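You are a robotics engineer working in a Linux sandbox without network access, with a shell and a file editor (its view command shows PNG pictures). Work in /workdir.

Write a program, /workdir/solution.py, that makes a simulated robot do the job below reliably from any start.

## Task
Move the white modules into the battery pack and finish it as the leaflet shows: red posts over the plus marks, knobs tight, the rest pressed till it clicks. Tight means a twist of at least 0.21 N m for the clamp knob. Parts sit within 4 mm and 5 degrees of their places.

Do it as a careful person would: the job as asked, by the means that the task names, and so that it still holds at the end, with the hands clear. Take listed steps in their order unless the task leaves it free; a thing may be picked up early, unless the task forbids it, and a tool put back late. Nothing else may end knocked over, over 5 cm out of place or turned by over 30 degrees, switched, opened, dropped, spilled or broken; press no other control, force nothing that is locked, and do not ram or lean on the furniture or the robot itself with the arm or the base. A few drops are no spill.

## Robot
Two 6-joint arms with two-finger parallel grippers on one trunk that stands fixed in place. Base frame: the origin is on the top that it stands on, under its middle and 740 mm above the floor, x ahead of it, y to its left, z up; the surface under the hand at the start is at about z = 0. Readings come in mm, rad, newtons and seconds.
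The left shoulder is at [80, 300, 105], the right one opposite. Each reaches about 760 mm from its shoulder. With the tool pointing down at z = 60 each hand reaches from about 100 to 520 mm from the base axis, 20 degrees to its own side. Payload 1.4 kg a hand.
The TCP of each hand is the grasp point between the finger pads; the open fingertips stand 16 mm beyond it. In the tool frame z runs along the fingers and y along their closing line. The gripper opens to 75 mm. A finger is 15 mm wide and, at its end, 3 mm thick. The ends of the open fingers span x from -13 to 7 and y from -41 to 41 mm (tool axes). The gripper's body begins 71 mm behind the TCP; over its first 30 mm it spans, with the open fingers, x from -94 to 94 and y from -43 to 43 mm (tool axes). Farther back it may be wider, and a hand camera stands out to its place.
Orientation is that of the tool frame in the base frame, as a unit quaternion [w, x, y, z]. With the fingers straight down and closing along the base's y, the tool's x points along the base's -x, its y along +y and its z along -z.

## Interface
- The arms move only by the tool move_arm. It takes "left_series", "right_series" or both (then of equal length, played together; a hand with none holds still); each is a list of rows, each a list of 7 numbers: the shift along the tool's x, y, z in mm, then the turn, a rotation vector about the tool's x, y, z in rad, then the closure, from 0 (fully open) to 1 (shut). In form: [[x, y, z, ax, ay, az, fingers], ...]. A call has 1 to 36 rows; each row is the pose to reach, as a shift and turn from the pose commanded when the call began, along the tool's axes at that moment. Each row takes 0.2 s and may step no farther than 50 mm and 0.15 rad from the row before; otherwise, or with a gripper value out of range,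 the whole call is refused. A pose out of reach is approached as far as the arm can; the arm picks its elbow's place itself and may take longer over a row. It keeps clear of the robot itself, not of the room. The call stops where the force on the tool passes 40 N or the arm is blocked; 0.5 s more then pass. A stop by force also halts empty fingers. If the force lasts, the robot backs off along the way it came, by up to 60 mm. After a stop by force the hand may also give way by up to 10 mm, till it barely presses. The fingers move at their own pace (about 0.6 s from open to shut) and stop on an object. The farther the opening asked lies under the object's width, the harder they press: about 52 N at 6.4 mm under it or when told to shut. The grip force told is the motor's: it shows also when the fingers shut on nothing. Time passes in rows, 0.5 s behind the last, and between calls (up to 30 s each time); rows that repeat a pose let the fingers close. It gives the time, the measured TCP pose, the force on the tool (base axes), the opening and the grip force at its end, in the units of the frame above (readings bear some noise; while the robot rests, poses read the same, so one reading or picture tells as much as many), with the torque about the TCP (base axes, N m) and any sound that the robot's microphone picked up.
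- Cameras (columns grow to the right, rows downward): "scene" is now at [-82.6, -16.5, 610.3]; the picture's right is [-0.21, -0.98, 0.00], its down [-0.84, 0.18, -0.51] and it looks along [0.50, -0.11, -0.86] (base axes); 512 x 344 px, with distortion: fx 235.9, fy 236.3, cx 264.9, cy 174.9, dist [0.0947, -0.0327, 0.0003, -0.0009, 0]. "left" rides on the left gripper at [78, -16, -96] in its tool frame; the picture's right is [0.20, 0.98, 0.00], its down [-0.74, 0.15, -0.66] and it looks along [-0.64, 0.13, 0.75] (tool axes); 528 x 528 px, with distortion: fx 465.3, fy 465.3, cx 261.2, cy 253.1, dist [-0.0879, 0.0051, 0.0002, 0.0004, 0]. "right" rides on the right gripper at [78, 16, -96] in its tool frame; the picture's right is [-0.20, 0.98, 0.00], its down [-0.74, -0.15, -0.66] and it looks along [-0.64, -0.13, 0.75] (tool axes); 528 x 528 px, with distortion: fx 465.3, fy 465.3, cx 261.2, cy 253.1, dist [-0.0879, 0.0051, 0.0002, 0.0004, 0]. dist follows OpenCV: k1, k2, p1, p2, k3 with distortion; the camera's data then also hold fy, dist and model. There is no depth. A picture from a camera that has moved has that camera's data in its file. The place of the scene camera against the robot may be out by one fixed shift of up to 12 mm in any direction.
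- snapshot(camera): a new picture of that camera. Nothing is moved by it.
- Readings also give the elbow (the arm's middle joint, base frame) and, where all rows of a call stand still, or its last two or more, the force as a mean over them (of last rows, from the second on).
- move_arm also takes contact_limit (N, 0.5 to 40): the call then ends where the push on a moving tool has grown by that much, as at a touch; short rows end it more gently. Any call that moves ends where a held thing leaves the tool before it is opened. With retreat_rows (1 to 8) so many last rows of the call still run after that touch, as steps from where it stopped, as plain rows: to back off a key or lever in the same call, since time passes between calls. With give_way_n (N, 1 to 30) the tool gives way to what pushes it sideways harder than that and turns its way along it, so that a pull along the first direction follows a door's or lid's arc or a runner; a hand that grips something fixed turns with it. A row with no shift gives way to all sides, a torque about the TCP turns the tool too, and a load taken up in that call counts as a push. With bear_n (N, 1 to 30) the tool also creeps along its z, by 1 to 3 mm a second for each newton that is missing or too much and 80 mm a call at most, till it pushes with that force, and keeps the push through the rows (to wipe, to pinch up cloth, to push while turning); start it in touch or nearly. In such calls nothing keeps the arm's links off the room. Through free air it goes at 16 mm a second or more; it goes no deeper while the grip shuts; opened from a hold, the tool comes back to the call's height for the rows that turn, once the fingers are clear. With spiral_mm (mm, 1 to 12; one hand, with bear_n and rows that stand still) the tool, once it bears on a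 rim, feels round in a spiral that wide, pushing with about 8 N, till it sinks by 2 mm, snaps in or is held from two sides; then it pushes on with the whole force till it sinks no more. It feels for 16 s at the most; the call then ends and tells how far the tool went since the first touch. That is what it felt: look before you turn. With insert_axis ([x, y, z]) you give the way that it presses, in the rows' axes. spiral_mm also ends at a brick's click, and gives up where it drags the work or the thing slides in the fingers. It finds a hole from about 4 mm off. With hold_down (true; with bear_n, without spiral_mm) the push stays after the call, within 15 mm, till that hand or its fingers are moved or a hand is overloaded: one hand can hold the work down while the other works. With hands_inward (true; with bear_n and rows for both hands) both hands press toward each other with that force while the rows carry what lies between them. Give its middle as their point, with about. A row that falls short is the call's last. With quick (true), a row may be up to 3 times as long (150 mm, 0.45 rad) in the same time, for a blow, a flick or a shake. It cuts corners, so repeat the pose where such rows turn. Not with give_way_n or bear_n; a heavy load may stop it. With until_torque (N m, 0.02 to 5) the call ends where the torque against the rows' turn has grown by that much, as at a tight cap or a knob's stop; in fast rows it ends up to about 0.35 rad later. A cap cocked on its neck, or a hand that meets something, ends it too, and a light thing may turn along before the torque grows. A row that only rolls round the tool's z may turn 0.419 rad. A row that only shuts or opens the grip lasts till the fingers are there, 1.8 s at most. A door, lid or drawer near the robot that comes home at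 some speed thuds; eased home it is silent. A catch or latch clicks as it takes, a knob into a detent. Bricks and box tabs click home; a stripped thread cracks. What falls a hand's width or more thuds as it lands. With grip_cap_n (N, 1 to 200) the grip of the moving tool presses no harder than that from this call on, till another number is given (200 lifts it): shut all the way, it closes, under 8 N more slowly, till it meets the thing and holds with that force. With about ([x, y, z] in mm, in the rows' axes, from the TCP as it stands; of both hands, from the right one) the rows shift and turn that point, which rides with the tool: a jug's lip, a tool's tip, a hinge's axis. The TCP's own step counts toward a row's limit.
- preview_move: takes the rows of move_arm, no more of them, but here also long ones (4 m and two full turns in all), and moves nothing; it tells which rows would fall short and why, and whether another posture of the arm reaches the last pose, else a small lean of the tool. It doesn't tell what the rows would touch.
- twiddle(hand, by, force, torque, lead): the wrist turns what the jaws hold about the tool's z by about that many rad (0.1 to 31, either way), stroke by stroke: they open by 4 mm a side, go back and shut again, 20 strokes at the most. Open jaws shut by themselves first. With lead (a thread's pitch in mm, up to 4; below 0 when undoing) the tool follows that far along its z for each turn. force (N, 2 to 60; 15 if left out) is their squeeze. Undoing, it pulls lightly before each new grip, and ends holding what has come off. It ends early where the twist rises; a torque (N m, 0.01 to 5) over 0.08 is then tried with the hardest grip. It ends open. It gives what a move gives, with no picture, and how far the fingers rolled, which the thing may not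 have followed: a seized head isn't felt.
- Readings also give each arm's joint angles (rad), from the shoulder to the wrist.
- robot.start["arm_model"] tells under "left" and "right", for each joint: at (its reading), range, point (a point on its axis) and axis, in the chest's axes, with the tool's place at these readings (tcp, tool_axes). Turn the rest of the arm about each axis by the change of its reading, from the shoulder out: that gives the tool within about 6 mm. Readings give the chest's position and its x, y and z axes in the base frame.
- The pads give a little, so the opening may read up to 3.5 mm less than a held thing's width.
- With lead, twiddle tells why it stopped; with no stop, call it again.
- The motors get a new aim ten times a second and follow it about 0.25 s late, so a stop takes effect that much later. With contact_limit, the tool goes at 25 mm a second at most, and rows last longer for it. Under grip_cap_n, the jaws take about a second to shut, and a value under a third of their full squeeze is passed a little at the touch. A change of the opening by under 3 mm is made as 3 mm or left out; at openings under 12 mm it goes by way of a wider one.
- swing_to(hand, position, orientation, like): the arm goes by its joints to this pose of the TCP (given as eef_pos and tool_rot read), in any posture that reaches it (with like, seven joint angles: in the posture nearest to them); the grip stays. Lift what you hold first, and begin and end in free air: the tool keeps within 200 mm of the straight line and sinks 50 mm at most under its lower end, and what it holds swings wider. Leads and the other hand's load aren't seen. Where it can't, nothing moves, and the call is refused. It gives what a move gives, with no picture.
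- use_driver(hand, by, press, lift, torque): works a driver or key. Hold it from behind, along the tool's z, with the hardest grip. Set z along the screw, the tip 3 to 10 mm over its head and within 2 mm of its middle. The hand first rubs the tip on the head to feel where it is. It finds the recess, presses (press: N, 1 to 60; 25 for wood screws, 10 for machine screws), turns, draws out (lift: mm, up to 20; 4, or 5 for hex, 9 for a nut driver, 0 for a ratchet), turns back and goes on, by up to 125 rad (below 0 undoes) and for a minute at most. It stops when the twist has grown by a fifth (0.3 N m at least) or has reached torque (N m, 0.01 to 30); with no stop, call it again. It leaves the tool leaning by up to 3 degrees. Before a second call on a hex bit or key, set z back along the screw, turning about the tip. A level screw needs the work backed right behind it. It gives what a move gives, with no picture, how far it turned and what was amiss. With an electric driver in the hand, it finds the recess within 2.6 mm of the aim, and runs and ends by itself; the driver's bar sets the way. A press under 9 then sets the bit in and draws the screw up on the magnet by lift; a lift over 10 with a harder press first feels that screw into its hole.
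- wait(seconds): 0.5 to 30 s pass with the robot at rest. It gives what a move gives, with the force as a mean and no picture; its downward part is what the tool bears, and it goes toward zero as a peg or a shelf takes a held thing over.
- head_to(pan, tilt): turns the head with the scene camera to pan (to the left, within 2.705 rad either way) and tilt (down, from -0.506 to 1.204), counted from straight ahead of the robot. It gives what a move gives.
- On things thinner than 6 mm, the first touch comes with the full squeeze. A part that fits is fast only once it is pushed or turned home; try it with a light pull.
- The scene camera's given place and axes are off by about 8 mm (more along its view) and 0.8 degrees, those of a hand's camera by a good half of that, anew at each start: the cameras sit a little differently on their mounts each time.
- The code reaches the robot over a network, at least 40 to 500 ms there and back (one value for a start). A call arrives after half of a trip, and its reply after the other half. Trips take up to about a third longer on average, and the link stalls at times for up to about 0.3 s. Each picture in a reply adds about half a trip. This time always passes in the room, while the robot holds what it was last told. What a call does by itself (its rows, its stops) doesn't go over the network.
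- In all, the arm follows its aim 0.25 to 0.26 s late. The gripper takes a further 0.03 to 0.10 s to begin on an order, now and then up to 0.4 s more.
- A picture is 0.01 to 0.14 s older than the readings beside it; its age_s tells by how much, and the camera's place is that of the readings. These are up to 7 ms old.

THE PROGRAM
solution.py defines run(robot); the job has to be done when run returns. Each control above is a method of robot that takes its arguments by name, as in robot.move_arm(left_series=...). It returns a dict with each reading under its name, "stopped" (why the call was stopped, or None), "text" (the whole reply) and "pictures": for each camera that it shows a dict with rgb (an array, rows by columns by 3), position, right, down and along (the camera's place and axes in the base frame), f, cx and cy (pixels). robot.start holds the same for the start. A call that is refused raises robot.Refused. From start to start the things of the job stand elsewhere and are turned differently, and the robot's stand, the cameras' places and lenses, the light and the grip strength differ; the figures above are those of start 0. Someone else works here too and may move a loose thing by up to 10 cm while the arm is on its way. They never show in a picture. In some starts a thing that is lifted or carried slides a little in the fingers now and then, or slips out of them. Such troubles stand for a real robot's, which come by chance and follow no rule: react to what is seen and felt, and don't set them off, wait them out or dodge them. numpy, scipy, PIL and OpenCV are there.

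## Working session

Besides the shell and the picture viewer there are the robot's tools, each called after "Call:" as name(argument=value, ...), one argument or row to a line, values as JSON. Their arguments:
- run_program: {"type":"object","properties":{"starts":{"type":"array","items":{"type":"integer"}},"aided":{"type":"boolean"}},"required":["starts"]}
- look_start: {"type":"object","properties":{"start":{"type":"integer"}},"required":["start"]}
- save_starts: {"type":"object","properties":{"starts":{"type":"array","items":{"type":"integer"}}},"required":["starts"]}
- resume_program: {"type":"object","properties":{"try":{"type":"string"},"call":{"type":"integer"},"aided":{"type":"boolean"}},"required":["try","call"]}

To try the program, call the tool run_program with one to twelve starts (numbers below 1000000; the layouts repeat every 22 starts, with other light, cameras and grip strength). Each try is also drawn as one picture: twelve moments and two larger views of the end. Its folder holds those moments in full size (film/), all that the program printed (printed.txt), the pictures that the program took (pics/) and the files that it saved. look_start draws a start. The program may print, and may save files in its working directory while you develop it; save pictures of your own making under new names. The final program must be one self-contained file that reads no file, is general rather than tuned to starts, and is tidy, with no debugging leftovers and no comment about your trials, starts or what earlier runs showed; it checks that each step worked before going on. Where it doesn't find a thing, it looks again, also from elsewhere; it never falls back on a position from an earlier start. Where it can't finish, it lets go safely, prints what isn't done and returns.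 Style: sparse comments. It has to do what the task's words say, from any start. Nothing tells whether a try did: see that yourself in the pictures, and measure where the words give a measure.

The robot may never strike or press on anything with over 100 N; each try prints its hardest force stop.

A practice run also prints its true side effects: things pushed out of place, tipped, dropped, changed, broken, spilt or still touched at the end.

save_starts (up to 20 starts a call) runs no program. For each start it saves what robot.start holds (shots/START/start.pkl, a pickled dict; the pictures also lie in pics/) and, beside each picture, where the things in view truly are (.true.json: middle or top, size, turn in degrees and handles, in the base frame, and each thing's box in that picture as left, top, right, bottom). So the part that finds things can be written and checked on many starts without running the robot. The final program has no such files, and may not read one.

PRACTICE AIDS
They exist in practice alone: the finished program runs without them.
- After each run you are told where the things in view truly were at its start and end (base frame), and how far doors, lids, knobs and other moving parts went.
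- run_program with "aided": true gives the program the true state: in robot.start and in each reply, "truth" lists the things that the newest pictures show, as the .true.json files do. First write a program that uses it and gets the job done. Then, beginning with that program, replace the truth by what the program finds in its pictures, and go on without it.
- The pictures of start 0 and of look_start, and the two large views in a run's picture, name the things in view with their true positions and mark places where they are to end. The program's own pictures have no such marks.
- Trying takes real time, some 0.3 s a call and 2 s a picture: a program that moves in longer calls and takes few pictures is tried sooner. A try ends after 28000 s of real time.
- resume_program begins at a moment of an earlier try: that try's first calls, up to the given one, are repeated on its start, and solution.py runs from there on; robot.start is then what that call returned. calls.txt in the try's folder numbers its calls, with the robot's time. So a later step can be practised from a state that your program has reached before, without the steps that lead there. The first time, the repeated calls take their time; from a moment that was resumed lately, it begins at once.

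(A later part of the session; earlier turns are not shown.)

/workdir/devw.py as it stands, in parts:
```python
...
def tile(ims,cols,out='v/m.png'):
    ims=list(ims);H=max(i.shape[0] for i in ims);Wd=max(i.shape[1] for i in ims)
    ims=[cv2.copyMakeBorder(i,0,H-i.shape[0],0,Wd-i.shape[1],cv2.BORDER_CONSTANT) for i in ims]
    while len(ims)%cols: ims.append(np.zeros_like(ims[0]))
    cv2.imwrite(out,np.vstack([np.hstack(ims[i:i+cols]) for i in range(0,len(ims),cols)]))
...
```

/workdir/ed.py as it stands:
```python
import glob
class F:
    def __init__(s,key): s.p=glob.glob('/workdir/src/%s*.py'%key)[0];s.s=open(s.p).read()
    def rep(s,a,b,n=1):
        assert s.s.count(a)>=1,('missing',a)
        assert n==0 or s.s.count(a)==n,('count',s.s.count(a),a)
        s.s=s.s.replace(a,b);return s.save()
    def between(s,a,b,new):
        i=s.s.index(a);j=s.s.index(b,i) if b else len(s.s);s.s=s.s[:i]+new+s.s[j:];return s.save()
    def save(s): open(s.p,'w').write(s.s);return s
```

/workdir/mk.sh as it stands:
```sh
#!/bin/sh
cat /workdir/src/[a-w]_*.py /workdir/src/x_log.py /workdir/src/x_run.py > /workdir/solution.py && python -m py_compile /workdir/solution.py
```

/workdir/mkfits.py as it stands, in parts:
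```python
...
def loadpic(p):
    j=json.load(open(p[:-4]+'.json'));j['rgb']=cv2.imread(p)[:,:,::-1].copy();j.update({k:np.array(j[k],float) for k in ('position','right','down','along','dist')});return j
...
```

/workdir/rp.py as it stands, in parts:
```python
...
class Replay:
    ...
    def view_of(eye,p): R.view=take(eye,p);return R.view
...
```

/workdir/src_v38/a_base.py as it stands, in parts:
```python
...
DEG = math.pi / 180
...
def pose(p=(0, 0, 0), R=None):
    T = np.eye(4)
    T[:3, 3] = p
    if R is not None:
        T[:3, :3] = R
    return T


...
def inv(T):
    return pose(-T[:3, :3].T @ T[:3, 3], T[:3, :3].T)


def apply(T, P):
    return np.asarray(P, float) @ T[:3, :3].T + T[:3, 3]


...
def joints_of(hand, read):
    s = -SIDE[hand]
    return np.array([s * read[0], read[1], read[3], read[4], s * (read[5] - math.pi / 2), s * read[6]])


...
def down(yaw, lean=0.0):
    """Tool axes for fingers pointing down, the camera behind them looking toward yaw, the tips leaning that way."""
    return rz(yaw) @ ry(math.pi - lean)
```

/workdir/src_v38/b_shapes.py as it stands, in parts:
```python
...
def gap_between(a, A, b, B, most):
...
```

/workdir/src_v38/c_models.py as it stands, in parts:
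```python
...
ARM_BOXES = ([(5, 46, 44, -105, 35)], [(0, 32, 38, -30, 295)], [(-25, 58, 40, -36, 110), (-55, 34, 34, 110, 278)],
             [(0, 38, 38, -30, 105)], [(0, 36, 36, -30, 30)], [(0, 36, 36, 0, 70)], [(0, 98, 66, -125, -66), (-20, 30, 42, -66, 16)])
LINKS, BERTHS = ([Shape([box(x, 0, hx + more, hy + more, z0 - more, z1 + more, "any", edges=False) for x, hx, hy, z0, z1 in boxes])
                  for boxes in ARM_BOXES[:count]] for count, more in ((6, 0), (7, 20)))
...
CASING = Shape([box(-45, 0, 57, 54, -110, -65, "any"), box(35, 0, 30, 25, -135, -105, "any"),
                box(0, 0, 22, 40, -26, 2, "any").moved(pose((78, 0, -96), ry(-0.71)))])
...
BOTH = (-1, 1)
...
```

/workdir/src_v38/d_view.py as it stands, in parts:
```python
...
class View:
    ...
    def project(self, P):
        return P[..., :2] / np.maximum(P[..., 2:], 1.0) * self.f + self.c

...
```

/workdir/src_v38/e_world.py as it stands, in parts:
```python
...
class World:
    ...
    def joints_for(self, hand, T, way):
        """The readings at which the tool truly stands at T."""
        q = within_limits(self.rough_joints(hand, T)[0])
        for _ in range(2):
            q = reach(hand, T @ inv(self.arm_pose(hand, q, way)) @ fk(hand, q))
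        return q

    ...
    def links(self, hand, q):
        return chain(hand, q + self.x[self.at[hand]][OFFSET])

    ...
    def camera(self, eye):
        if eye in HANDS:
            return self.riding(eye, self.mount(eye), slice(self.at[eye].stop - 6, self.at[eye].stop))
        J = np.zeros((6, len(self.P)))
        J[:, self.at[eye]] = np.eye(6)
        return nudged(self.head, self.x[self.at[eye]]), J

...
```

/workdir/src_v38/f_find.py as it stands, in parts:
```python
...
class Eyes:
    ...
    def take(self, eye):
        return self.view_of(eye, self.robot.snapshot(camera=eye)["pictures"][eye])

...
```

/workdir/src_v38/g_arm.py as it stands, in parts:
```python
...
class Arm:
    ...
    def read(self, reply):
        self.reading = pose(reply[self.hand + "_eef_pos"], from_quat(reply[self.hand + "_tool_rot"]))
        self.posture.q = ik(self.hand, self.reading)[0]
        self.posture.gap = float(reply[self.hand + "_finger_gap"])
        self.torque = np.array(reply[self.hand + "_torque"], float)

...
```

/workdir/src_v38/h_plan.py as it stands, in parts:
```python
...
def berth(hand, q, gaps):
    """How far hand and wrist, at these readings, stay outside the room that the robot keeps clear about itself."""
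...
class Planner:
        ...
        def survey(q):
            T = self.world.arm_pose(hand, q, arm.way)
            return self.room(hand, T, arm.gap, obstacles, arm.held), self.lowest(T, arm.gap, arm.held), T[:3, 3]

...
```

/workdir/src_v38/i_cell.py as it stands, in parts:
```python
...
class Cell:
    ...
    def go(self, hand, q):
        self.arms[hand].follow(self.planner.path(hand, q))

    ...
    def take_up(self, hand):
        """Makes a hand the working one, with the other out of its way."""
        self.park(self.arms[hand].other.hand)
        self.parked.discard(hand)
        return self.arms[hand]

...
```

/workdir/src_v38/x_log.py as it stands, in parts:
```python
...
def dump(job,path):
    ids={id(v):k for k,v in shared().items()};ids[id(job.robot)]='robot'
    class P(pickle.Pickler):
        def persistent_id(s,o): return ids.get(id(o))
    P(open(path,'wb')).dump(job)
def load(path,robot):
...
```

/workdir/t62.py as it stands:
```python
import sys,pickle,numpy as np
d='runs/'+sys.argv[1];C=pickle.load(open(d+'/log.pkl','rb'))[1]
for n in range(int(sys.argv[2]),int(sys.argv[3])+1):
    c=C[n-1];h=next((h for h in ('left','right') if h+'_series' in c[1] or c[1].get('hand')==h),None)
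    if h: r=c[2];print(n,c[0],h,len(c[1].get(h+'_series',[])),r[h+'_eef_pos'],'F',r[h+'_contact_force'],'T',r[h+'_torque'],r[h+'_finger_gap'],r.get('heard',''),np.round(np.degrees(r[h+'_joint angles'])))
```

```bash
cd /workdir; for s in 106 109; do echo == $s; grep -n -B4 -A3 "TROUBLE" runs/039_start$s/dbg.txt | grep -v "\-\-\-" | cut -c1-330; done; grep -h "KEYS\|STOPPED" runs/039_start{104,108,110}/dbg.txt | cut -c1-300
```

```text
== 106
242-661 costs [2.8]
243-661 pick cell monitor left lean 36 gap 75 [ 93.3 112.6  10.9] 
244-666 KEYS {'the left forearm leant on something, up to 6 N': ''}
245:666 TROUBLE the left arm touches something
246-667 KEYS {'the left forearm leant on something, up to 5 N': ''}
248-667 costs [5.4]
249-667 pick cell monitor left lean 37 gap 63 [ 93.  113.1  10.7] 
250-673 KEYS {'the left forearm leant on something, up to 6 N': ''}
251:673 TROUBLE the left arm touches something
252-674 KEYS {'the left forearm leant on something, up to 5 N': ''}
254-674 costs [7.8]
255-674 pick cell monitor left lean 37 gap 63 [ 93.2 113.4  10.6] 
256-682 KEYS {'the left forearm leant on something, up to 9 N': ''}
257:682 TROUBLE the left arm touches something
258-683 KEYS {'the left forearm leant on something, up to 7 N': ''}
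260-683 costs [8.4]
--
265-698 over [0.5 -6.5 0.8 | 0.1 0.2 -0.1] down [-2.3 1.7 -0.6 | 0.1 0.2 0.5] []
267-701 costs [2.8]
268-701 pick cell monitor left lean 36 gap 75 [457.7 164.8  10.9] 
269:708 TROUBLE the fingers do not get round the cell monitor
271-709 costs [5.4]
272-709 pick cell monitor left lean 36 gap 63 [458.7 166.2  10.1] 
273:718 TROUBLE the fingers do not get round the cell monitor
275-719 costs [5.7]
276-719 pick cell monitor left lean 42 gap 63 [458.6 165.8  10.1] 
== 109
34-110 costs [0.3]
35-110 pick module left lean 0 gap 70 [327.9 485.9   0.1] 
36-112 perched module 0.63 [276.5 510.1  39.3] [-0.1 -0.   1. ] []
37-112 sees False False [0.0 0.0 0.0 | 0.0 0.0 0.0]
38:112 TROUBLE the module is not where it was
40-115 search ['module'] [280. 510.   0.]
41-117 search ['module'] [380. 480.   0.]
--
195-522 costs [1.3, 3.3, 1.3]
196-522 pick busbar link left lean 10 gap 40 [359.6 -56.6   0. ] 
197-530 at grasp [-0.1 -0.3 -0.4 | 0.0 -0.1 0.1] gap 19.1 19.8
198-531 STOPPED stopped in row 6 (left hand): the held thing left the tool
199:532 TROUBLE stopped in row 6 (left hand): the held thing left the tool
201-538 search ['busbar link'] [360. -60.   0.]
202-538 costs [1.3, 3.3, 1.5]
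--
311-784 over [2.3 -2.9 -0.8 | 0.1 -0.1 -0.2] down [1.6 0.9 -0.8 | -0.5 -0.1 -0.3] []
313-787 costs [6.6]
314-787 pick service plug left lean 40 gap 68 [322.9   5.1  17.2] 
315:793 TROUBLE the fingers do not get round the service plug
317-794 costs [9.4]
318-794 pick service plug left lean 37 gap 54 [321.4   6.2  16.8] 
--
324-814 costs [6.9]
325-814 pick service plug left lean 36 gap 68 [ 53.7 118.1  17.2] 
326-817 KEYS {'the left forearm leant on something, up to 8 N': ''}
327:817 TROUBLE the left arm touches something
329-818 costs [9.8]
330-818 pick service plug left lean 37 gap 68 [ 55.7 119.4  16.7] 
331-821 KEYS {'the left forearm leant on something, up to 9 N': ''}
332:821 TROUBLE the left arm touches something
334-822 costs [11.5]
335-822 pick service plug left lean 11 gap 56 [ 55.7 119.3  16.8] 
125 STOPPED stopped in row 4 (left hand): the held thing left the tool
386 STOPPED stopped in row 23 (left hand): the torque grew by the amount asked
534 STOPPED stopped in row 5 (left hand): the torque grew by the amount asked
547 STOPPED stopped in row 3 (left hand): the torque grew by the amount asked
560 STOPPED stopped in row 3 (left hand): the torque grew by the amount asked
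573 STOPPED stopped in row 33 (right hand): the torque grew by the amount asked
595 STOPPED stopped in row 7 (left hand): the held thing left the tool
595 KEYS {'heard': 'thud'}
753 STOPPED stopped in row 5 (right hand): the held thing left the tool
798 KEYS {'heard': 'snap'}
823 KEYS {'heard': 'snap'}
869 KEYS {'heard': 'snap'}
893 KEYS {'heard': 'snap'}
920 KEYS {'heard': 'snap'}
969 KEYS {'heard': 'snap'}
998 KEYS {'heard': 'snap'}
484 STOPPED stopped in row 4 (right hand): the torque grew by the amount asked
497 STOPPED stopped in row 3 (right hand): the torque grew by the amount asked
512 STOPPED stopped in row 30 (left hand): the torque grew by the amount asked
539 KEYS {'heard': 'snap'}
562 KEYS {'heard': 'snap'}
605 KEYS {'heard': 'snap'}
630 KEYS {'heard': 'snap'}
650 KEYS {'heard': 'snap'}
674 KEYS {'heard': 'snap'}
719 STOPPED stopped in row 3 (left hand): the force on the tool passed its limit at 40 N (the readings are from after the stop)
719 KEYS {'heard': 'snap'}
127 STOPPED stopped in row 5 (left hand): the held thing left the tool
294 STOPPED stopped in row 6 (right hand): the held thing left the tool
309 STOPPED stopped in row 5 (right hand): the held thing left the tool
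501 STOPPED stopped in row 20 (left hand): the torque grew by the amount asked
516 STOPPED stopped in row 31 (right hand): the torque grew by the amount asked
541 KEYS {'heard': 'snap'}
563 KEYS {'heard': 'snap'}
604 KEYS {'heard': 'snap'}
628 KEYS {'heard': 'snap'}
649 KEYS {'heard': 'snap'}
712 KEYS {'heard': 'snap'}
803 KEYS {'heard': 'snap'}grep: warning: stray \ before -
grep: warning: stray \ before -
grep: warning: stray \ before -
grep: warning: stray \ before -
```

```bash
cd /workdir; python t62.py 039_start106 662 684; python t62.py 039_start109 814 824; grep -B12 -A6 "passed its limit" runs/039_start108/dbg.txt | cut -c1-150; python t62.py 039_start108 712 722; grep -l "leant" runs/0[23]*/dbg.txt; grep -h -B2 "leant" runs/0[23]*/dbg.txt | grep "pick\|put\|leant" | cut -c1-140 | head -40
```

```text
662 move_arm left 22 [156.8, 115.7, 69.5] F [0.6, 0.3, -0.4] T [0.02, 0.03, -0.03] 75.0  [ 40.  19.   0. 110.  80.  70.  29.]
664 move_arm left 6 [136.4, 117.6, 37.4] F [-0.4, 0.6, -0.7] T [0.0, 0.0, -0.03] 75.0  [ 42.  20.   0. 118.  71.  68.  32.]
666 move_arm left 7 [129.3, 114.4, 17.7] F [3.8, 2.1, 2.4] T [0.07, -0.05, -0.07] 75.0  [ 43.  20.   0. 122.  64.  67.  34.]
667 move_arm left 10 [127.1, 119.9, 141.2] F [0.9, 1.0, -0.6] T [0.0, -0.02, 0.0] 75.0  [ 43.  -5.   0. 113.  83.  67.  34.]
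668 move_arm left 9 [158.6, 116.3, 71.0] F [-1.4, 0.1, 0.3] T [0.0, 0.0, 0.02] 63.0  [ 39.  20.   0. 109.  81.  69.  29.]
670 move_arm left 6 [138.4, 117.5, 38.5] F [1.4, -0.2, -0.4] T [0.01, 0.0, -0.04] 63.0  [ 42.  20.   0. 117.  72.  68.  31.]
672 move_arm left 6 [137.5, 116.1, 39.3] F [0.5, 0.3, -0.6] T [0.01, 0.03, -0.02] 63.0  [ 42.  20.   0. 117.  72.  68.  32.]
673 move_arm left 8 [130.7, 113.5, 17.5] F [1.8, 1.2, 1.2] T [0.02, -0.1, -0.04] 63.0  [ 43.  21.   0. 122.  64.  67.  34.]
674 move_arm left 10 [129.4, 117.4, 141.2] F [0.3, 0.1, -0.4] T [0.01, -0.03, 0.05] 63.0  [ 43.  -4.   0. 112.  83.  67.  34.]
675 move_arm left 28 [159.7, 116.4, 67.2] F [-0.8, 0.9, -0.8] T [-0.01, 0.01, -0.06] 63.0  [ 39.  21.   0. 109.  80.  69.  28.]
677 move_arm left 6 [141.5, 112.3, 38.2] F [1.0, 0.1, 0.4] T [-0.1, -0.06, -0.03] 63.0  [ 43.  20.   0. 116.  71.  68.  31.]
679 move_arm left 6 [140.8, 113.1, 38.3] F [-0.8, 2.2, 0.7] T [-0.05, -0.08, 0.03] 63.0  [ 43.  21.   0. 116.  71.  68.  31.]
680 move_arm left 6 [140.2, 113.7, 40.5] F [-0.3, 1.1, -0.1] T [-0.01, -0.02, 0.07] 63.0  [ 43.  21.   0. 116.  72.  68.  31.]
681 move_arm left 6 [140.4, 114.2, 39.7] F [0.9, 1.1, 0.1] T [-0.03, 0.01, 0.0] 63.0  [ 43.  21.   0. 116.  72.  68.  31.]
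682 move_arm left 8 [137.3, 110.2, 18.2] F [9.3, 1.9, 5.7] T [0.07, -0.15, -0.19] 63.0  [ 43.  21.   0. 120.  65.  67.  33.]
683 move_arm left 10 [133.7, 114.0, 139.3] F [1.1, 0.2, -1.8] T [0.03, -0.03, 0.01] 63.0  [ 43.  -2.   0. 111.  83.  68.  33.]
684 move_arm left 36 [118.1, 97.8, 81.4] F [0.8, 0.6, 1.5] T [0.11, 0.01, 0.04] 66.0  [  86.  -18.    0.  130.   66.   90. -100.]
814 move_arm left 12 [134.1, 117.8, 68.5] F [0.1, 0.1, 0.0] T [-0.01, 0.03, 0.03] 54.1  [ 41.  13.   0. 118.  76.  67.  38.]
815 move_arm left 7 [142.2, 119.9, 76.7] F [-0.1, 0.2, -0.7] T [0.0, -0.01, 0.04] 67.0  [ 39.  15.   0. 115.  79.  68.  35.]
817 move_arm left 6 [122.8, 118.8, 46.2] F [-0.8, 0.5, -0.6] T [-0.02, -0.05, -0.01] 67.0  [ 42.  16.   0. 122.  71.  66.  37.]
818 move_arm left 9 [119.9, 122.7, 145.0] F [0.7, -0.2, -0.7] T [0.0, -0.01, -0.02] 67.0  [ 42.  -8.   0. 115.  83.  66.  37.]
819 move_arm left 9 [146.2, 119.6, 75.7] F [-0.5, 0.7, -0.1] T [-0.01, -0.04, 0.0] 67.0  [ 39.  16.   0. 114.  80.  68.  34.]
821 move_arm left 6 [123.9, 118.3, 46.1] F [-1.3, 0.1, -0.3] T [-0.04, -0.08, 0.0] 67.0  [ 42.  16.   0. 122.  71.  66.  37.]
822 move_arm left 9 [120.0, 122.2, 143.5] F [0.3, 0.7, 0.2] T [-0.01, -0.02, -0.07] 67.0  [ 42.  -8.   0. 116.  82.  66.  37.]
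823 move_arm left 36 [81.9, 115.6, 82.7] F [-0.4, -0.7, 2.0] T [0.1, 0.05, 0.06] 56.1  [ 87. -20.   0. 129.  70.  79. -93.]
824 move_arm left 3 [82.1, 115.5, 82.7] F [-1.6, -0.5, 0.5] T [-0.02, -0.01, 0.01] 56.1  [ 86. -20.   0. 129.  70.  79. -93.]
692 over [0.2 -3.8 -0.0 | 0.0 0.2 -0.0] down [1.7 1.3 1.0 | 0.3 -0.2 -0.5] []
695 ---
695 costs [3.9]
695 pick service plug left lean 50 gap 62 [278.3 415.7  17.2] 
703 at grasp [-0.8 0.6 -0.4 | 0.3 -0.1 0.1] gap 41.2 42.1
705 ---
705 put service plug [ 75. -94.  12.] lean 48 [268.  -26.4  11.9]
713 helper 0.69 [-0.1 -0.1 0.3 | 0.0 0.0 -0.0]
715 over [-0.2 0.0 11.8 | -0.1 0.2 -0.1] down [-0.5 1.3 7.7 | 1.9 0.1 -0.0] []
716 press 8 [254.  -25.9  47.8] []
717 press 12 [253.4 -26.7  45.5] []
718 press 16 [254.2 -26.   44.9] []
719 STOPPED stopped in row 3 (left hand): the force on the tool passed its limit at 40 N (the readings are from after the stop)
719 KEYS {'heard': 'snap'}
714 move_arm left 6 [251.2, -28.0, 52.9] F [0.2, -1.2, -0.1] T [0.04, 0.01, -0.02] 41.0  [  83.   22.    0.  118.   35.  138. -101.]
715 move_arm left 6 [251.0, -27.7, 47.3] F [-1.8, 0.0, 7.7] T [0.18, 0.01, 0.01] 41.0  [  84.   23.    0.  119.   32.  140. -100.]
716 move_arm left 4 [250.2, -27.6, 46.0] F [-0.2, -0.2, 11.6] T [0.14, -0.01, 0.05] 41.0  [  84.   23.    0.  119.   32.  140. -101.]
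717 move_arm left 3 [249.1, -28.3, 42.3] F [0.1, -0.9, 13.2] T [0.07, -0.08, -0.02] 41.0  [  84.   23.    0.  119.   31.  140. -100.]
718 move_arm left 3 [249.4, -27.5, 40.2] F [-1.0, -0.4, 17.8] T [0.03, -0.12, 0.0] 41.0  [  84.   24.    0.  119.   31.  140. -100.]
719 move_arm left 3 [250.5, -28.4, 41.7] F [-1.2, 1.1, 2.3] T [-0.1, 0.42, -0.06] 41.0 snap [  84.   24.    0.  120.   30.  141. -101.]
720 swing_to left 0 [251.3, -28.1, 42.0] F [0.2, 0.6, -1.1] T [-0.03, -0.01, 0.02] 41.0  [  84.   24.    0.  120.   30.  141. -101.]
721 swing_to right 0 [232.9, -222.5, 174.1] F [0.4, 0.3, 0.8] T [-0.05, 0.06, -0.03] 33.8  [ 16. -23.   0. 111.  82.  67. -70.]
722 move_arm right 33 [131.9, -619.9, 374.6] F [0.8, -1.3, 2.3] T [0.06, 0.0, 0.02] 33.8  [-77.  -3.   0.  58.  75.  90.   0.]
runs/035_start68/dbg.txt
runs/036_start93/dbg.txt
runs/037_start30/dbg.txt
runs/039_start106/dbg.txt
runs/039_start109/dbg.txt
729 KEYS {'left hand out of reach, approached as far as the arm can': "row 6 (row 6: the arm would meet the robot's body; short by 7.0 mm an
730 KEYS {'the left forearm leant on something, up to 9 N': ''}
557 pick busbar link right lean 30 gap 34 [ 173.9 -299.1   -0. ] 
560 KEYS {'the right forearm leant on something, up to 14 N': ''}
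562 KEYS {'the right forearm leant on something, up to 14 N': ''}
563 KEYS {'the right forearm leant on something, up to 13 N': ''}
564 KEYS {'the right forearm leant on something, up to 12 N': ''}
565 KEYS {'the right forearm leant on something, up to 24 N': ''}
566 KEYS {'the right forearm leant on something, up to 18 N': ''}
567 KEYS {'the right forearm leant on something, up to 6 N': ''}
2882 pick busbar link left lean 40 gap 40 [118.4  88.8   0.1] 
2883 KEYS {'left hand out of reach, approached as far as the arm can': "row 33 (row 33: the arm would meet the robot's body; short by 6.0 mm
2884 KEYS {'the left forearm leant on something, up to 20 N': ''}
2885 KEYS {'the left forearm leant on something, up to 5 N': ''}
3372 put cell monitor [-75. -94.  12.] lean 47 [212.5  30.7  11.6]
3376 KEYS {'the left wrist leant on something, up to 5 N': ''}
661 pick cell monitor left lean 36 gap 75 [ 93.3 112.6  10.9] 
666 KEYS {'the left forearm leant on something, up to 6 N': ''}
667 KEYS {'the left forearm leant on something, up to 5 N': ''}
667 pick cell monitor left lean 37 gap 63 [ 93.  113.1  10.7] 
673 KEYS {'the left forearm leant on something, up to 6 N': ''}
674 KEYS {'the left forearm leant on something, up to 5 N': ''}
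674 pick cell monitor left lean 37 gap 63 [ 93.2 113.4  10.6] 
682 KEYS {'the left forearm leant on something, up to 9 N': ''}
683 KEYS {'the left forearm leant on something, up to 7 N': ''}
814 pick service plug left lean 36 gap 68 [ 53.7 118.1  17.2] 
817 KEYS {'the left forearm leant on something, up to 8 N': ''}
818 pick service plug left lean 37 gap 68 [ 55.7 119.4  16.7] 
821 KEYS {'the left forearm leant on something, up to 9 N': ''}
```

```bash
cd /workdir; cat devw.py | head -40; cat > t78.py <<'EOF'
import sys;A=sys.argv[1:];sys.argv=['x']
exec(open('rp.py').read())
d='runs/'+A[0];job=load(d+'/ck_%s.pkl'%A[1],None);C=pickle.load(open(d+'/log.pkl','rb'))[1];W=job.world;P=job.planner
for n in map(int,A[3:]):
    h=A[2];r=C[n-1][2];q=joints_of(h,r[h+'_joint angles']);fr=W.links(h,q)
    print(n,q/DEG,r['text'][-300:] if 'leant' in r['text'] else '')
    for k,(sh,at) in enumerate(list(zip(LINKS,fr))+[(CASING,fr[-1])]):
        g=sorted((gap_between(sh,at,t.shape,t.T,80),str(t)) for t in W.things)[:2]
        print('  ',k,at[:3,3],'low %.0f'%apply(at,sh.hull)[:,2].min(),[(round(a),b) for a,b in g])
    print('   berth',berth(h,q[None],60))
EOF
export OMP_NUM_THREADS=1 OPENBLAS_NUM_THREADS=1; python t78.py 039_start106 661 left 664 666 682;  python t78.py 039_start109 814 left 817; python t78.py 036_start93 557 right 560
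```

```text
exec(open('fitgeo.py').read())
def world_from(r):
    W=World()
    for h in HANDS: W.arms[h].q=ik(h,reading(r,h))[0];W.arms[h].gap=r[h+'_finger_gap']
    return W
def overlay(W,eye,view,scale=2,extra=()):
    im=cv2.resize(np.clip(view.rgb,0,255).astype(np.uint8)[:,:,::-1].copy(),None,fx=scale,fy=scale,interpolation=cv2.INTER_CUBIC)
    C=W.camera(eye)[0];sc=W.scene(eye)
    for k,t in enumerate(W.things):
        E=Edges(view,C,sc,k,step=2.5 if eye=='scene' else 4,most=600)
        for p in E.uv: cv2.circle(im,(int((p[0]+0.5)*scale*16-8),int((p[1]+0.5)*scale*16-8)),10,(0,255,255),-1,cv2.LINE_AA,4)
    if eye in HANDS: im=im[::-1,::-1].copy()
    for t,txt in extra:
        p=view.project(apply(inv(C)@W.where(t),t.shape.middle))
        if eye in HANDS: p=np.array([view.w,view.h])-p
        cv2.putText(im,txt,(int(p[0]*scale)+8,int(p[1]*scale)-8),0,0.4,(0,255,0),1)
    return im
def tile(ims,cols,out='v/m.png'):
    ims=list(ims);H=max(i.shape[0] for i in ims);Wd=max(i.shape[1] for i in ims)
    ims=[cv2.copyMakeBorder(i,0,H-i.shape[0],0,Wd-i.shape[1],cv2.BORDER_CONSTANT) for i in ims]
    while len(ims)%cols: ims.append(np.zeros_like(ims[0]))
    cv2.imwrite(out,np.vstack([np.hstack(ims[i:i+cols]) for i in range(0,len(ims),cols)]))
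KN={'pack chassis':CHASSIS,'pack module':MODULE,'cooling spacer':SPACER,'clamp frame':FRAME,'clamp knob':KNOB,'busbar link':LINK}
def truth_pose(t):
    T=flat(*t['centre'][:2],t['yaw']*DEG,t['foot_top_z'][0])
    return T@pose((0,24,0)) if t['name']=='pack chassis' else T
def load_truth(s):
    out={}
    for c in ('scene','left','right'):
        d=json.load(open(f'shots/{s}/pics/000_{c}.true.json'))
        for t in d if isinstance(d,list) else d.get('things',d): out[tuple(t['centre'])]=t
    return list(out.values())
def add_truth(W,truth,sd=spread((0.4,0.4,0.1),(0.1,0.1,0.4))):
    for t in truth:
        if t['name'] in KN: W.add(KN[t['name']],truth_pose(t),sd)
664 [-42.4   19.88 117.97  70.99  21.82 -31.8 ] 
   0 [ 60. 300. 105.] low 0 [(80, 'black cap'), (80, 'busbar link')]
   1 [ 74.95 286.71 105.  ] low 66 [(80, 'black cap'), (80, 'busbar link')]
   2 [143.21 226.04 352.7 ] low 159 [(54, 'clamp knob'), (80, 'black cap')]
   3 [298.61  87.92 209.87] low 100 [(31, 'clamp frame'), (35, 'clamp knob')]
   4 [270.63 112.79 146.03] low 91 [(35, 'clamp frame'), (37, 'clamp knob')]
   5 [270.63 112.79 146.03] low 69 [(31, 'clamp frame'), (34, 'clamp knob')]
   6 [133.15 112.22  42.63] low 30 [(14, 'clamp frame'), (17, 'chassis')]
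   berth [49.55]
666 [-43.2   20.   122.33  64.23  23.08 -33.69] 1.012, 1.29, 1.573, 0.0]
right_elbow: [61.2, -302.9, 368.9]
left joints allow a turn about the tool's z of: [2.793, -1.396]
the left forearm leant on something, up to 6 N
chest position: [-0.1, -0.1, 105.1]
chest axes: [[1.0, 0.0, 0.0], [0.0, 1.0, 0.0], [0.0, 0.0, 1.0]]
head pan, tilt: [-0.599, 1.0]
   0 [ 60. 300. 105.] low 0 [(80, 'black cap'), (80, 'busbar link')]
   1 [ 74.76 286.51 105.  ] low 66 [(80, 'black cap'), (80, 'busbar link')]
   2 [142.53 224.55 352.52] low 144 [(48, 'clamp knob'), (80, 'black cap')]
   3 [287.3   92.2  193.92] low 83 [(32, 'clamp frame'), (37, 'clamp knob')]
   4 [261.58 115.72 128.64] low 74 [(35, 'clamp frame'), (38, 'clamp knob')]
   5 [261.58 115.72 128.64] low 50 [(33, 'clamp frame'), (33, 'chassis')]
   6 [125.88 109.86  23.09] low 12 [(12, 'chassis'), (17, 'clamp frame')]
   berth [49.99]
682 [-42.97  20.8  120.32  64.57  22.62 -32.6 ] 1.011, 1.29, 1.574, 0.0]
right_elbow: [60.9, -304.0, 369.0]
left joints allow a turn about the tool's z of: [2.793, -1.396]
the left forearm leant on something, up to 9 N
chest position: [-0.1, -0.1, 105.1]
chest axes: [[1.0, 0.0, 0.0], [0.0, 1.0, 0.0], [0.0, 0.0, 1.0]]
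head pan, tilt: [-0.599, 1.0]
   0 [ 60. 300. 105.] low 0 [(80, 'black cap'), (80, 'busbar link')]
   1 [ 74.82 286.56 105.  ] low 65 [(80, 'black cap'), (80, 'busbar link')]
   2 [145.39 222.56 351.21] low 147 [(45, 'clamp knob'), (71, 'clamp frame')]
   3 [293.12  88.59 196.77] low 86 [(29, 'clamp frame'), (32, 'clamp knob')]
   4 [268.04 111.33 130.97] low 77 [(28, 'clamp frame'), (33, 'clamp knob')]
   5 [268.04 111.33 130.97] low 52 [(28, 'clamp frame'), (31, 'clamp knob')]
   6 [134.01 105.75  23.28] low 13 [(7, 'chassis'), (14, 'clamp frame')]
   berth [59.02]
817 [-42.23  15.7  121.81  70.82  24.   -37.41]  0.998, 1.3, 1.574, 0.0]
right_elbow: [61.2, -306.0, 368.9]
left joints allow a turn about the tool's z of: [2.793, -1.396]
the left forearm leant on something, up to 8 N
chest position: [-0.2, -0.0, 105.1]
chest axes: [[1.0, 0.0, 0.0], [0.0, 1.0, 0.0], [0.0, 0.0, 1.0]]
head pan, tilt: [-0.599, 1.0]
   0 [ 60. 300. 105.] low 0 [(67, 'service plug'), (80, 'black cap')]
   1 [ 74.78 286.53 105.  ] low 67 [(79, 'service plug'), (80, 'black cap')]
   2 [128.97 237.13 358.61] low 166 [(55, 'red cap'), (61, 'clamp knob')]
   3 [283.14  96.59 216.82] low 107 [(18, 'red cap'), (24, 'module')]
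   4 [256.28 121.07 152.36] low 98 [(25, 'module'), (31, 'cooling spacer')]
   5 [256.28 121.07 152.36] low 75 [(37, 'red cap'), (37, 'module')]
   6 [119.94 119.95  47.48] low 36 [(16, 'chassis'), (24, 'red cap')]
   berth [36.58]
560 [ 35.52   2.52 132.98  68.7   13.99 -27.67] .815, -0.483]
right_elbow: [85.9, -281.8, 369.0]
right joints allow a turn about the tool's z of: [0.524, -1.222]
the right forearm leant on something, up to 14 N
chest position: [-0.1, 0.2, 105.0]
chest axes: [[1.0, 0.0, 0.0001], [0.0, 1.0, 0.0], [-0.0001, 0.0, 1.0]]
head pan, tilt: [-0.599, 0.998]
   0 [  60. -300.  105.] low 0 [(23, 'busbar link'), (80, 'black cap')]
   1 [  76.29 -288.4   105.  ] low 73 [(53, 'busbar link'), (80, 'black cap')]
   2 [  86.68 -281.    368.69] low 186 [(72, 'clamp knob'), (80, 'black cap')]
   3 [ 262.05 -156.13  237.25] low 126 [(27, 'clamp knob'), (38, 'clamp frame')]
   4 [ 236.56 -174.28  170.19] low 121 [(27, 'clamp knob'), (36, 'module')]
   5 [ 236.56 -174.28  170.19] low 91 [(17, 'clamp frame'), (19, 'clamp knob')]
   6 [ 184.88 -279.24   44.08] low 53 [(6, 'clamp frame'), (8, 'clamp knob')]
   berth [30.45]
```

```bash
cd /workdir; cat > exp4.py <<'EOF'
job.survey()
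h='left';job.take_up(h)
out=[]
for q in ([-43,-5,113,83,23,-34],):
    q=np.array(q)*DEG;job.go(h,q)
    p=job.world.links(h,job.world.arms[h].q)[4][:3,3]
    robot.head_to(pan=math.atan2(p[1],p[0]+80),tilt=0.85);job.eyes.take('scene');dump(job,'pose_%d.pkl'%robot.n)
    for T in (pose((330,-190,200),down(math.pi/2,1.1)),pose((450,-120,230),down(math.pi/2+0.6,1.1)),pose((200,-150,200),down(math.pi/2-0.4,1.1))):
        try:
            job.go('right',job.arms['right'].joints_for(T));job.eyes.take('right');dump(job,'pose_%d.pkl'%robot.n)
        except Trouble as e: print(e)
EOF
echo '{"exp":"exp4.py"}' > cfg.json; grep -n "def scene" -A14 src/e_world.py; grep -n "def links" -A8 src/e_world.py
```

```text
170:    def scene(self, eye):
171-        return [(thing.shape, self.where(thing)) for thing in self.things] + self.robot_parts(eye)
172-
173-    def aim(self, eye, view):
174-        """Takes in where a camera stood for a picture."""
175-        if eye in HANDS:
176-            arm = self.arms[eye]
177-            arm.q = ik(eye, view.told @ inv(TOLD_MOUNT[eye]))[0]
178-            moved = 9.0 if arm.seen_at is None else np.abs(arm.q - arm.seen_at).max()
179-            keep, arm.seen_at = math.exp(-moved / 0.5 - 0.1 * (moved > 0.002)), arm.q
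180-            at = slice(self.at[eye].start + SLACK.start, self.at[eye].start + SLACK.stop)
181-            self.x[at] *= keep
182-            self.P[at] *= keep
183-            self.P[:, at] *= keep
184-            self.loosen(at, ARM_SD[SLACK] * math.sqrt(1 - keep ** 2))
133:    def links(self, hand, q):
134-        return chain(hand, q + self.x[self.at[hand]][OFFSET])
135-
136-    def riding(self, hand, local, at):
137-        T, J = self.tool(hand, True)
138-        J = lever(T[:3, :3] @ local[:3, 3]) @ J
139-        J[:, at] += both_turned(T)
140-        return T @ local, J
141-
```

Call:
run_program(
  starts=[0],
  aided=true,
)

```text
start 0: the program ran to its end; ended at 216 s after 67 calls; force stops 0; side effects: none; picture: runs/040_start0/film.png
truly, at the start (base frame, mm): pack chassis middle [293.0, -150.0, 42.0], turned 95.0 degrees; pack module middle [167.0, 98.0, 36.0], turned -110.0 degrees; pack module middle [284.0, 208.0, 36.0], turned -100.0 degrees; pack module middle [427.0, 112.0, 36.0], turned -103.0 degrees; pack module middle [636.0, 200.0, 36.0], turned -49.0 degrees; cooling spacer middle [449.0, -369.0, 47.0], turned -94.0 degrees; cooling spacer middle [446.0, -413.0, 47.0], turned -94.0 degrees; cooling spacer middle [443.0, -457.0, 47.0], turned -94.0 degrees; cooling spacer middle [441.0, -501.0, 47.0], turned -94.0 degrees; cooling spacer middle [438.0, -545.0, 47.0], turned -94.0 degrees; clamp frame middle [477.0, -137.0, 18.0], turned -97.0 degrees; clamp knob middle [348.0, -430.0, 15.0], turned 135.0 degrees; clamp knob middle [306.0, -609.0, 15.0], turned 11.0 degrees; busbar link middle [395.0, -650.0, 9.0], turned -166.0 degrees; busbar link middle [250.0, -429.0, 9.0], turned -180.0 degrees;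 busbar link middle [604.0, -516.0, 9.0], turned 148.0 degrees
truly, at the end (base frame, mm): pack chassis middle [293.0, -150.0, 42.0], turned 95.0 degrees; pack module middle [167.0, 98.0, 36.0], turned -110.0 degrees; pack module middle [284.0, 208.0, 36.0], turned -100.0 degrees; pack module middle [427.0, 112.0, 36.0], turned -103.0 degrees; pack module middle [636.0, 200.0, 36.0], turned -49.0 degrees; cooling spacer middle [449.0, -369.0, 47.0], turned -94.0 degrees; cooling spacer middle [446.0, -413.0, 47.0], turned -94.0 degrees; cooling spacer middle [443.0, -457.0, 47.0], turned -94.0 degrees; clamp frame middle [477.0, -137.0, 18.0], turned -97.0 degrees; busbar link middle [250.0, -429.0, 9.0], turned -180.0 degrees; busbar link middle [604.0, -516.0, 9.0], turned 148.0 degrees; cell monitor middle [255.0, 301.0, 14.0], turned 66.0 degrees; service plug middle [395.0, 360.0, 13.0], turned -45.0 degrees; plug stand middle [360.0, 285.0, 9.0], turned -90.0 degrees; frame rest middle [477.0, -137.0, 7.0], turned -97.0 degrees
67 calls 165s {'move_arm': 88, 'head_to': 14, 'snapshot': 31}
```

```bash
cd /workdir; echo '{}' > cfg.json; ls runs/040_start0/pose_*; cat > t79.py <<'EOF'
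import sys;A=sys.argv[1:];sys.argv=['x']
exec(open('rp.py').read())
d='runs/'+A[0];R=Replay(d,0,0);ims=[]
for f in sorted(glob.glob(d+'/pose_*.pkl')):
    n=int(f.split('_')[-1][:-4]);job=load(f,None);W=job.world;eye=R.calls[n-1][1]['camera'];view=job.eyes.view_of(eye,loadpic(R.pics[n]))
    sc=2.4 if eye=='scene' else 1.3
    im=cv2.resize((255*(np.clip(view.rgb,0,255)/255)**0.6).astype(np.uint8)[:,:,::-1].copy(),None,fx=sc,fy=sc,interpolation=cv2.INTER_CUBIC)
    C=W.camera(eye)[0];fr=W.links('left',W.arms['left'].q)
    for k,(boxes,at) in enumerate(zip(ARM_BOXES,fr)):
        for x,hx,hy,z0,z1 in boxes if 2<=k<=5 else ():
            P=np.array([(x+a*hx,b*hy,z) for a in BOTH for b in BOTH for z in (z0,z1)])
            for i in range(8):
                for j in range(i):
                    if (P[i]!=P[j]).sum()==1:
                        Q=apply(inv(C)@at,np.linspace(P[i],P[j],12))
                        if Q[:,2].min()>20:
                            uv=view.project(Q)
                            if np.abs(uv).max()<900: cv2.polylines(im,[((uv+0.5)*sc).astype(np.int32)],False,[(0,255,255),(0,0,255),(0,255,0),(255,0,255)][k-2],1,cv2.LINE_AA)
    if eye=='scene': im=im[50:736,270:956]
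    else: im=im[::-1,::-1].copy()
    ims.append(im)
tile(ims,2)
EOF
python t79.py 040_start0
```

```text
runs/040_start0/pose_61.pkl
runs/040_start0/pose_63.pkl
runs/040_start0/pose_65.pkl
runs/040_start0/pose_67.pkl
```

View /workdir/v/m.png

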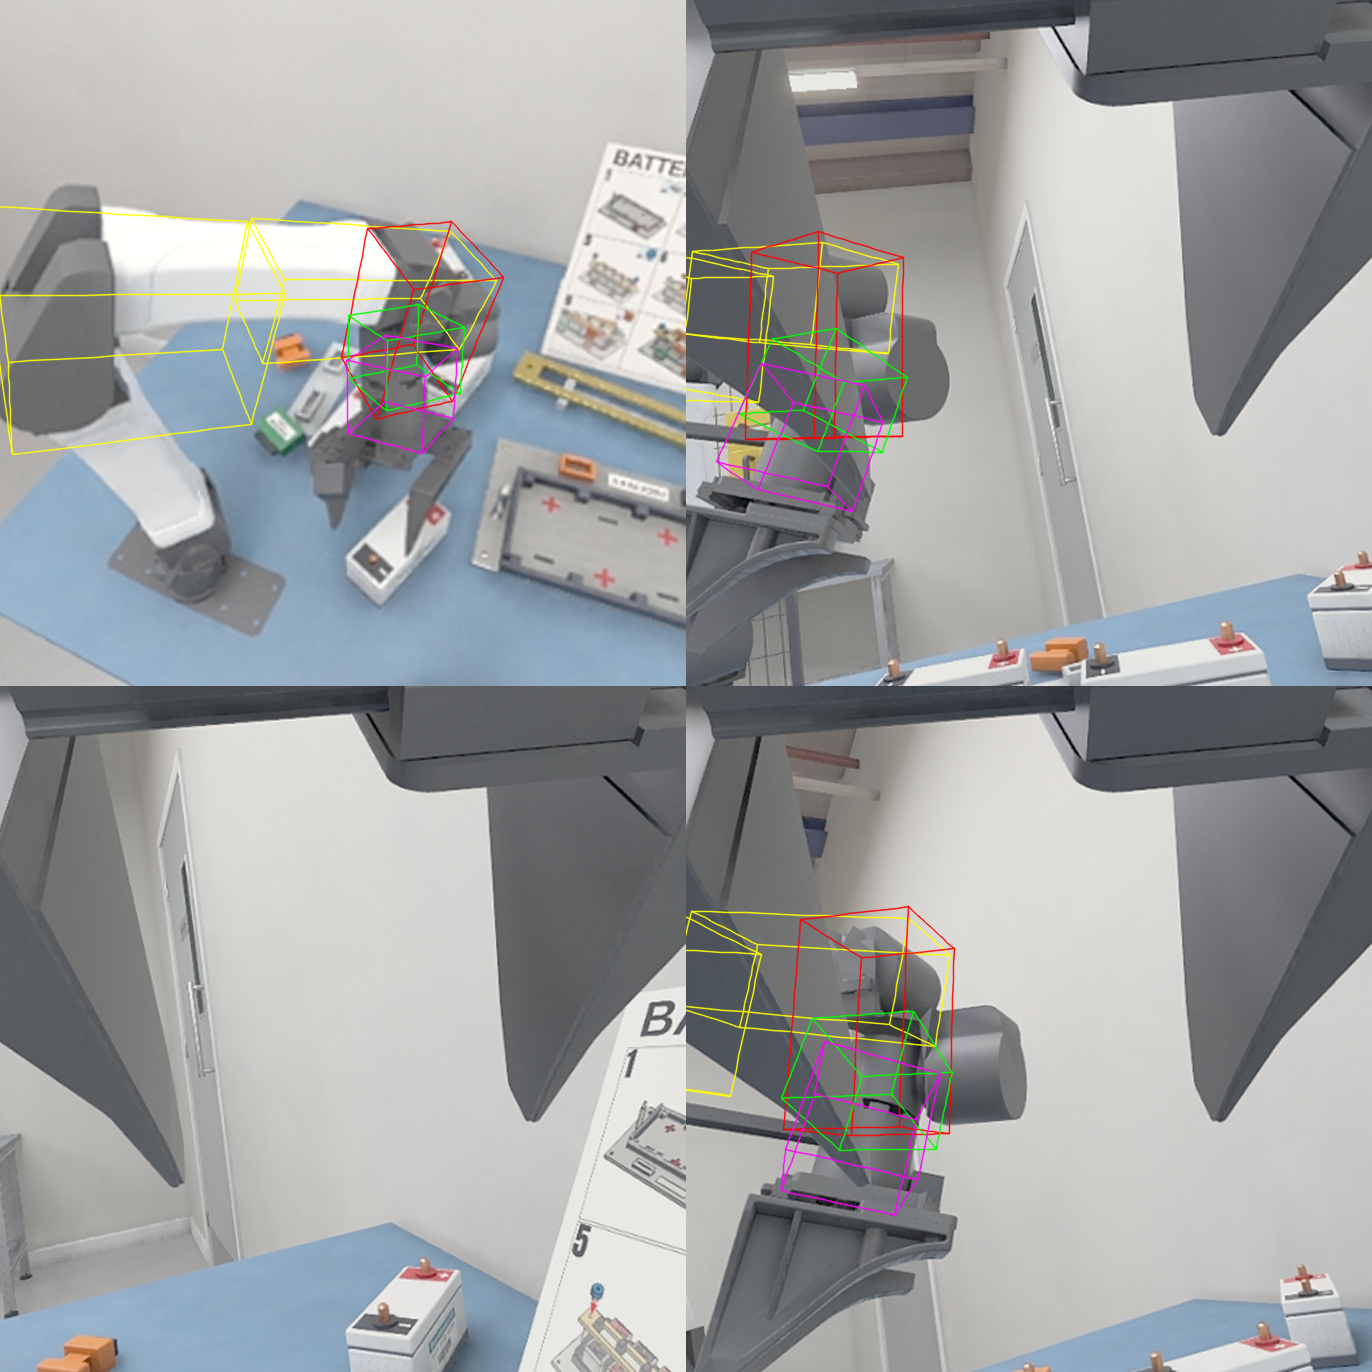

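```bash
cd /workdir; cat > e2.py <<'EOF'
from ed import F
F('c').rep("""             [(0, 38, 38, -30, 105)], [(0, 36, 36, -30, 30)], [(0, 36, 36, 0, 70)], [(0, 98, 66, -125, -66), (-20, 30, 42, -66, 16)])""",
"""             [(0, 38, 38, -30, 105), (-60, 28, 30, 44, 104)], [(0, 36, 36, -30, 30)], [(0, 36, 36, 0, 70)],
             [(0, 98, 66, -125, -66), (-20, 30, 42, -66, 16)])""")
EOF
python e2.py; ./mk.sh; sed -i 's/if 2<=k<=5 else/if k==3 else/; s/sc=2.4 if eye==.scene. else 1.3/sc=2.4 if eye=="scene" else 1.3/' t79.py; python t79.py 040_start0; python -c "
import cv2,numpy as np
m=cv2.imread('v/m.png');cv2.imwrite('v/m.png',np.hstack([cv2.resize(x,None,fx=1.3,fy=1.3) for x in (m[180:520,280:560],m[180:520,720:1000],m[880:1220,780:1060])]))"; python t78.py 039_start106 661 left 664 666 682 | grep "^   3";  python t78.py 039_start109 814 left 815 817| grep "^   3"; python t78.py 036_start93 557 right 560| grep "^   3"
```

```text
   3 [298.61  87.92 209.87] low 76 [(-1, 'clamp knob'), (4, 'clamp frame')]
   3 [287.3   92.2  193.92] low 61 [(-2, 'clamp knob'), (2, 'clamp frame')]
   3 [293.12  88.59 196.77] low 64 [(-7, 'clamp knob'), (-1, 'clamp frame')]
   3 [303.41  98.63 247.87] low 114 [(7, 'clamp knob'), (18, 'cooling spacer')]
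   3 [283.14  96.59 216.82] low 83 [(3, 'clamp knob'), (6, 'clamp frame')]
   3 [ 262.05 -156.13  237.25] low 106 [(-1, 'clamp knob'), (12, 'cooling spacer')]
```

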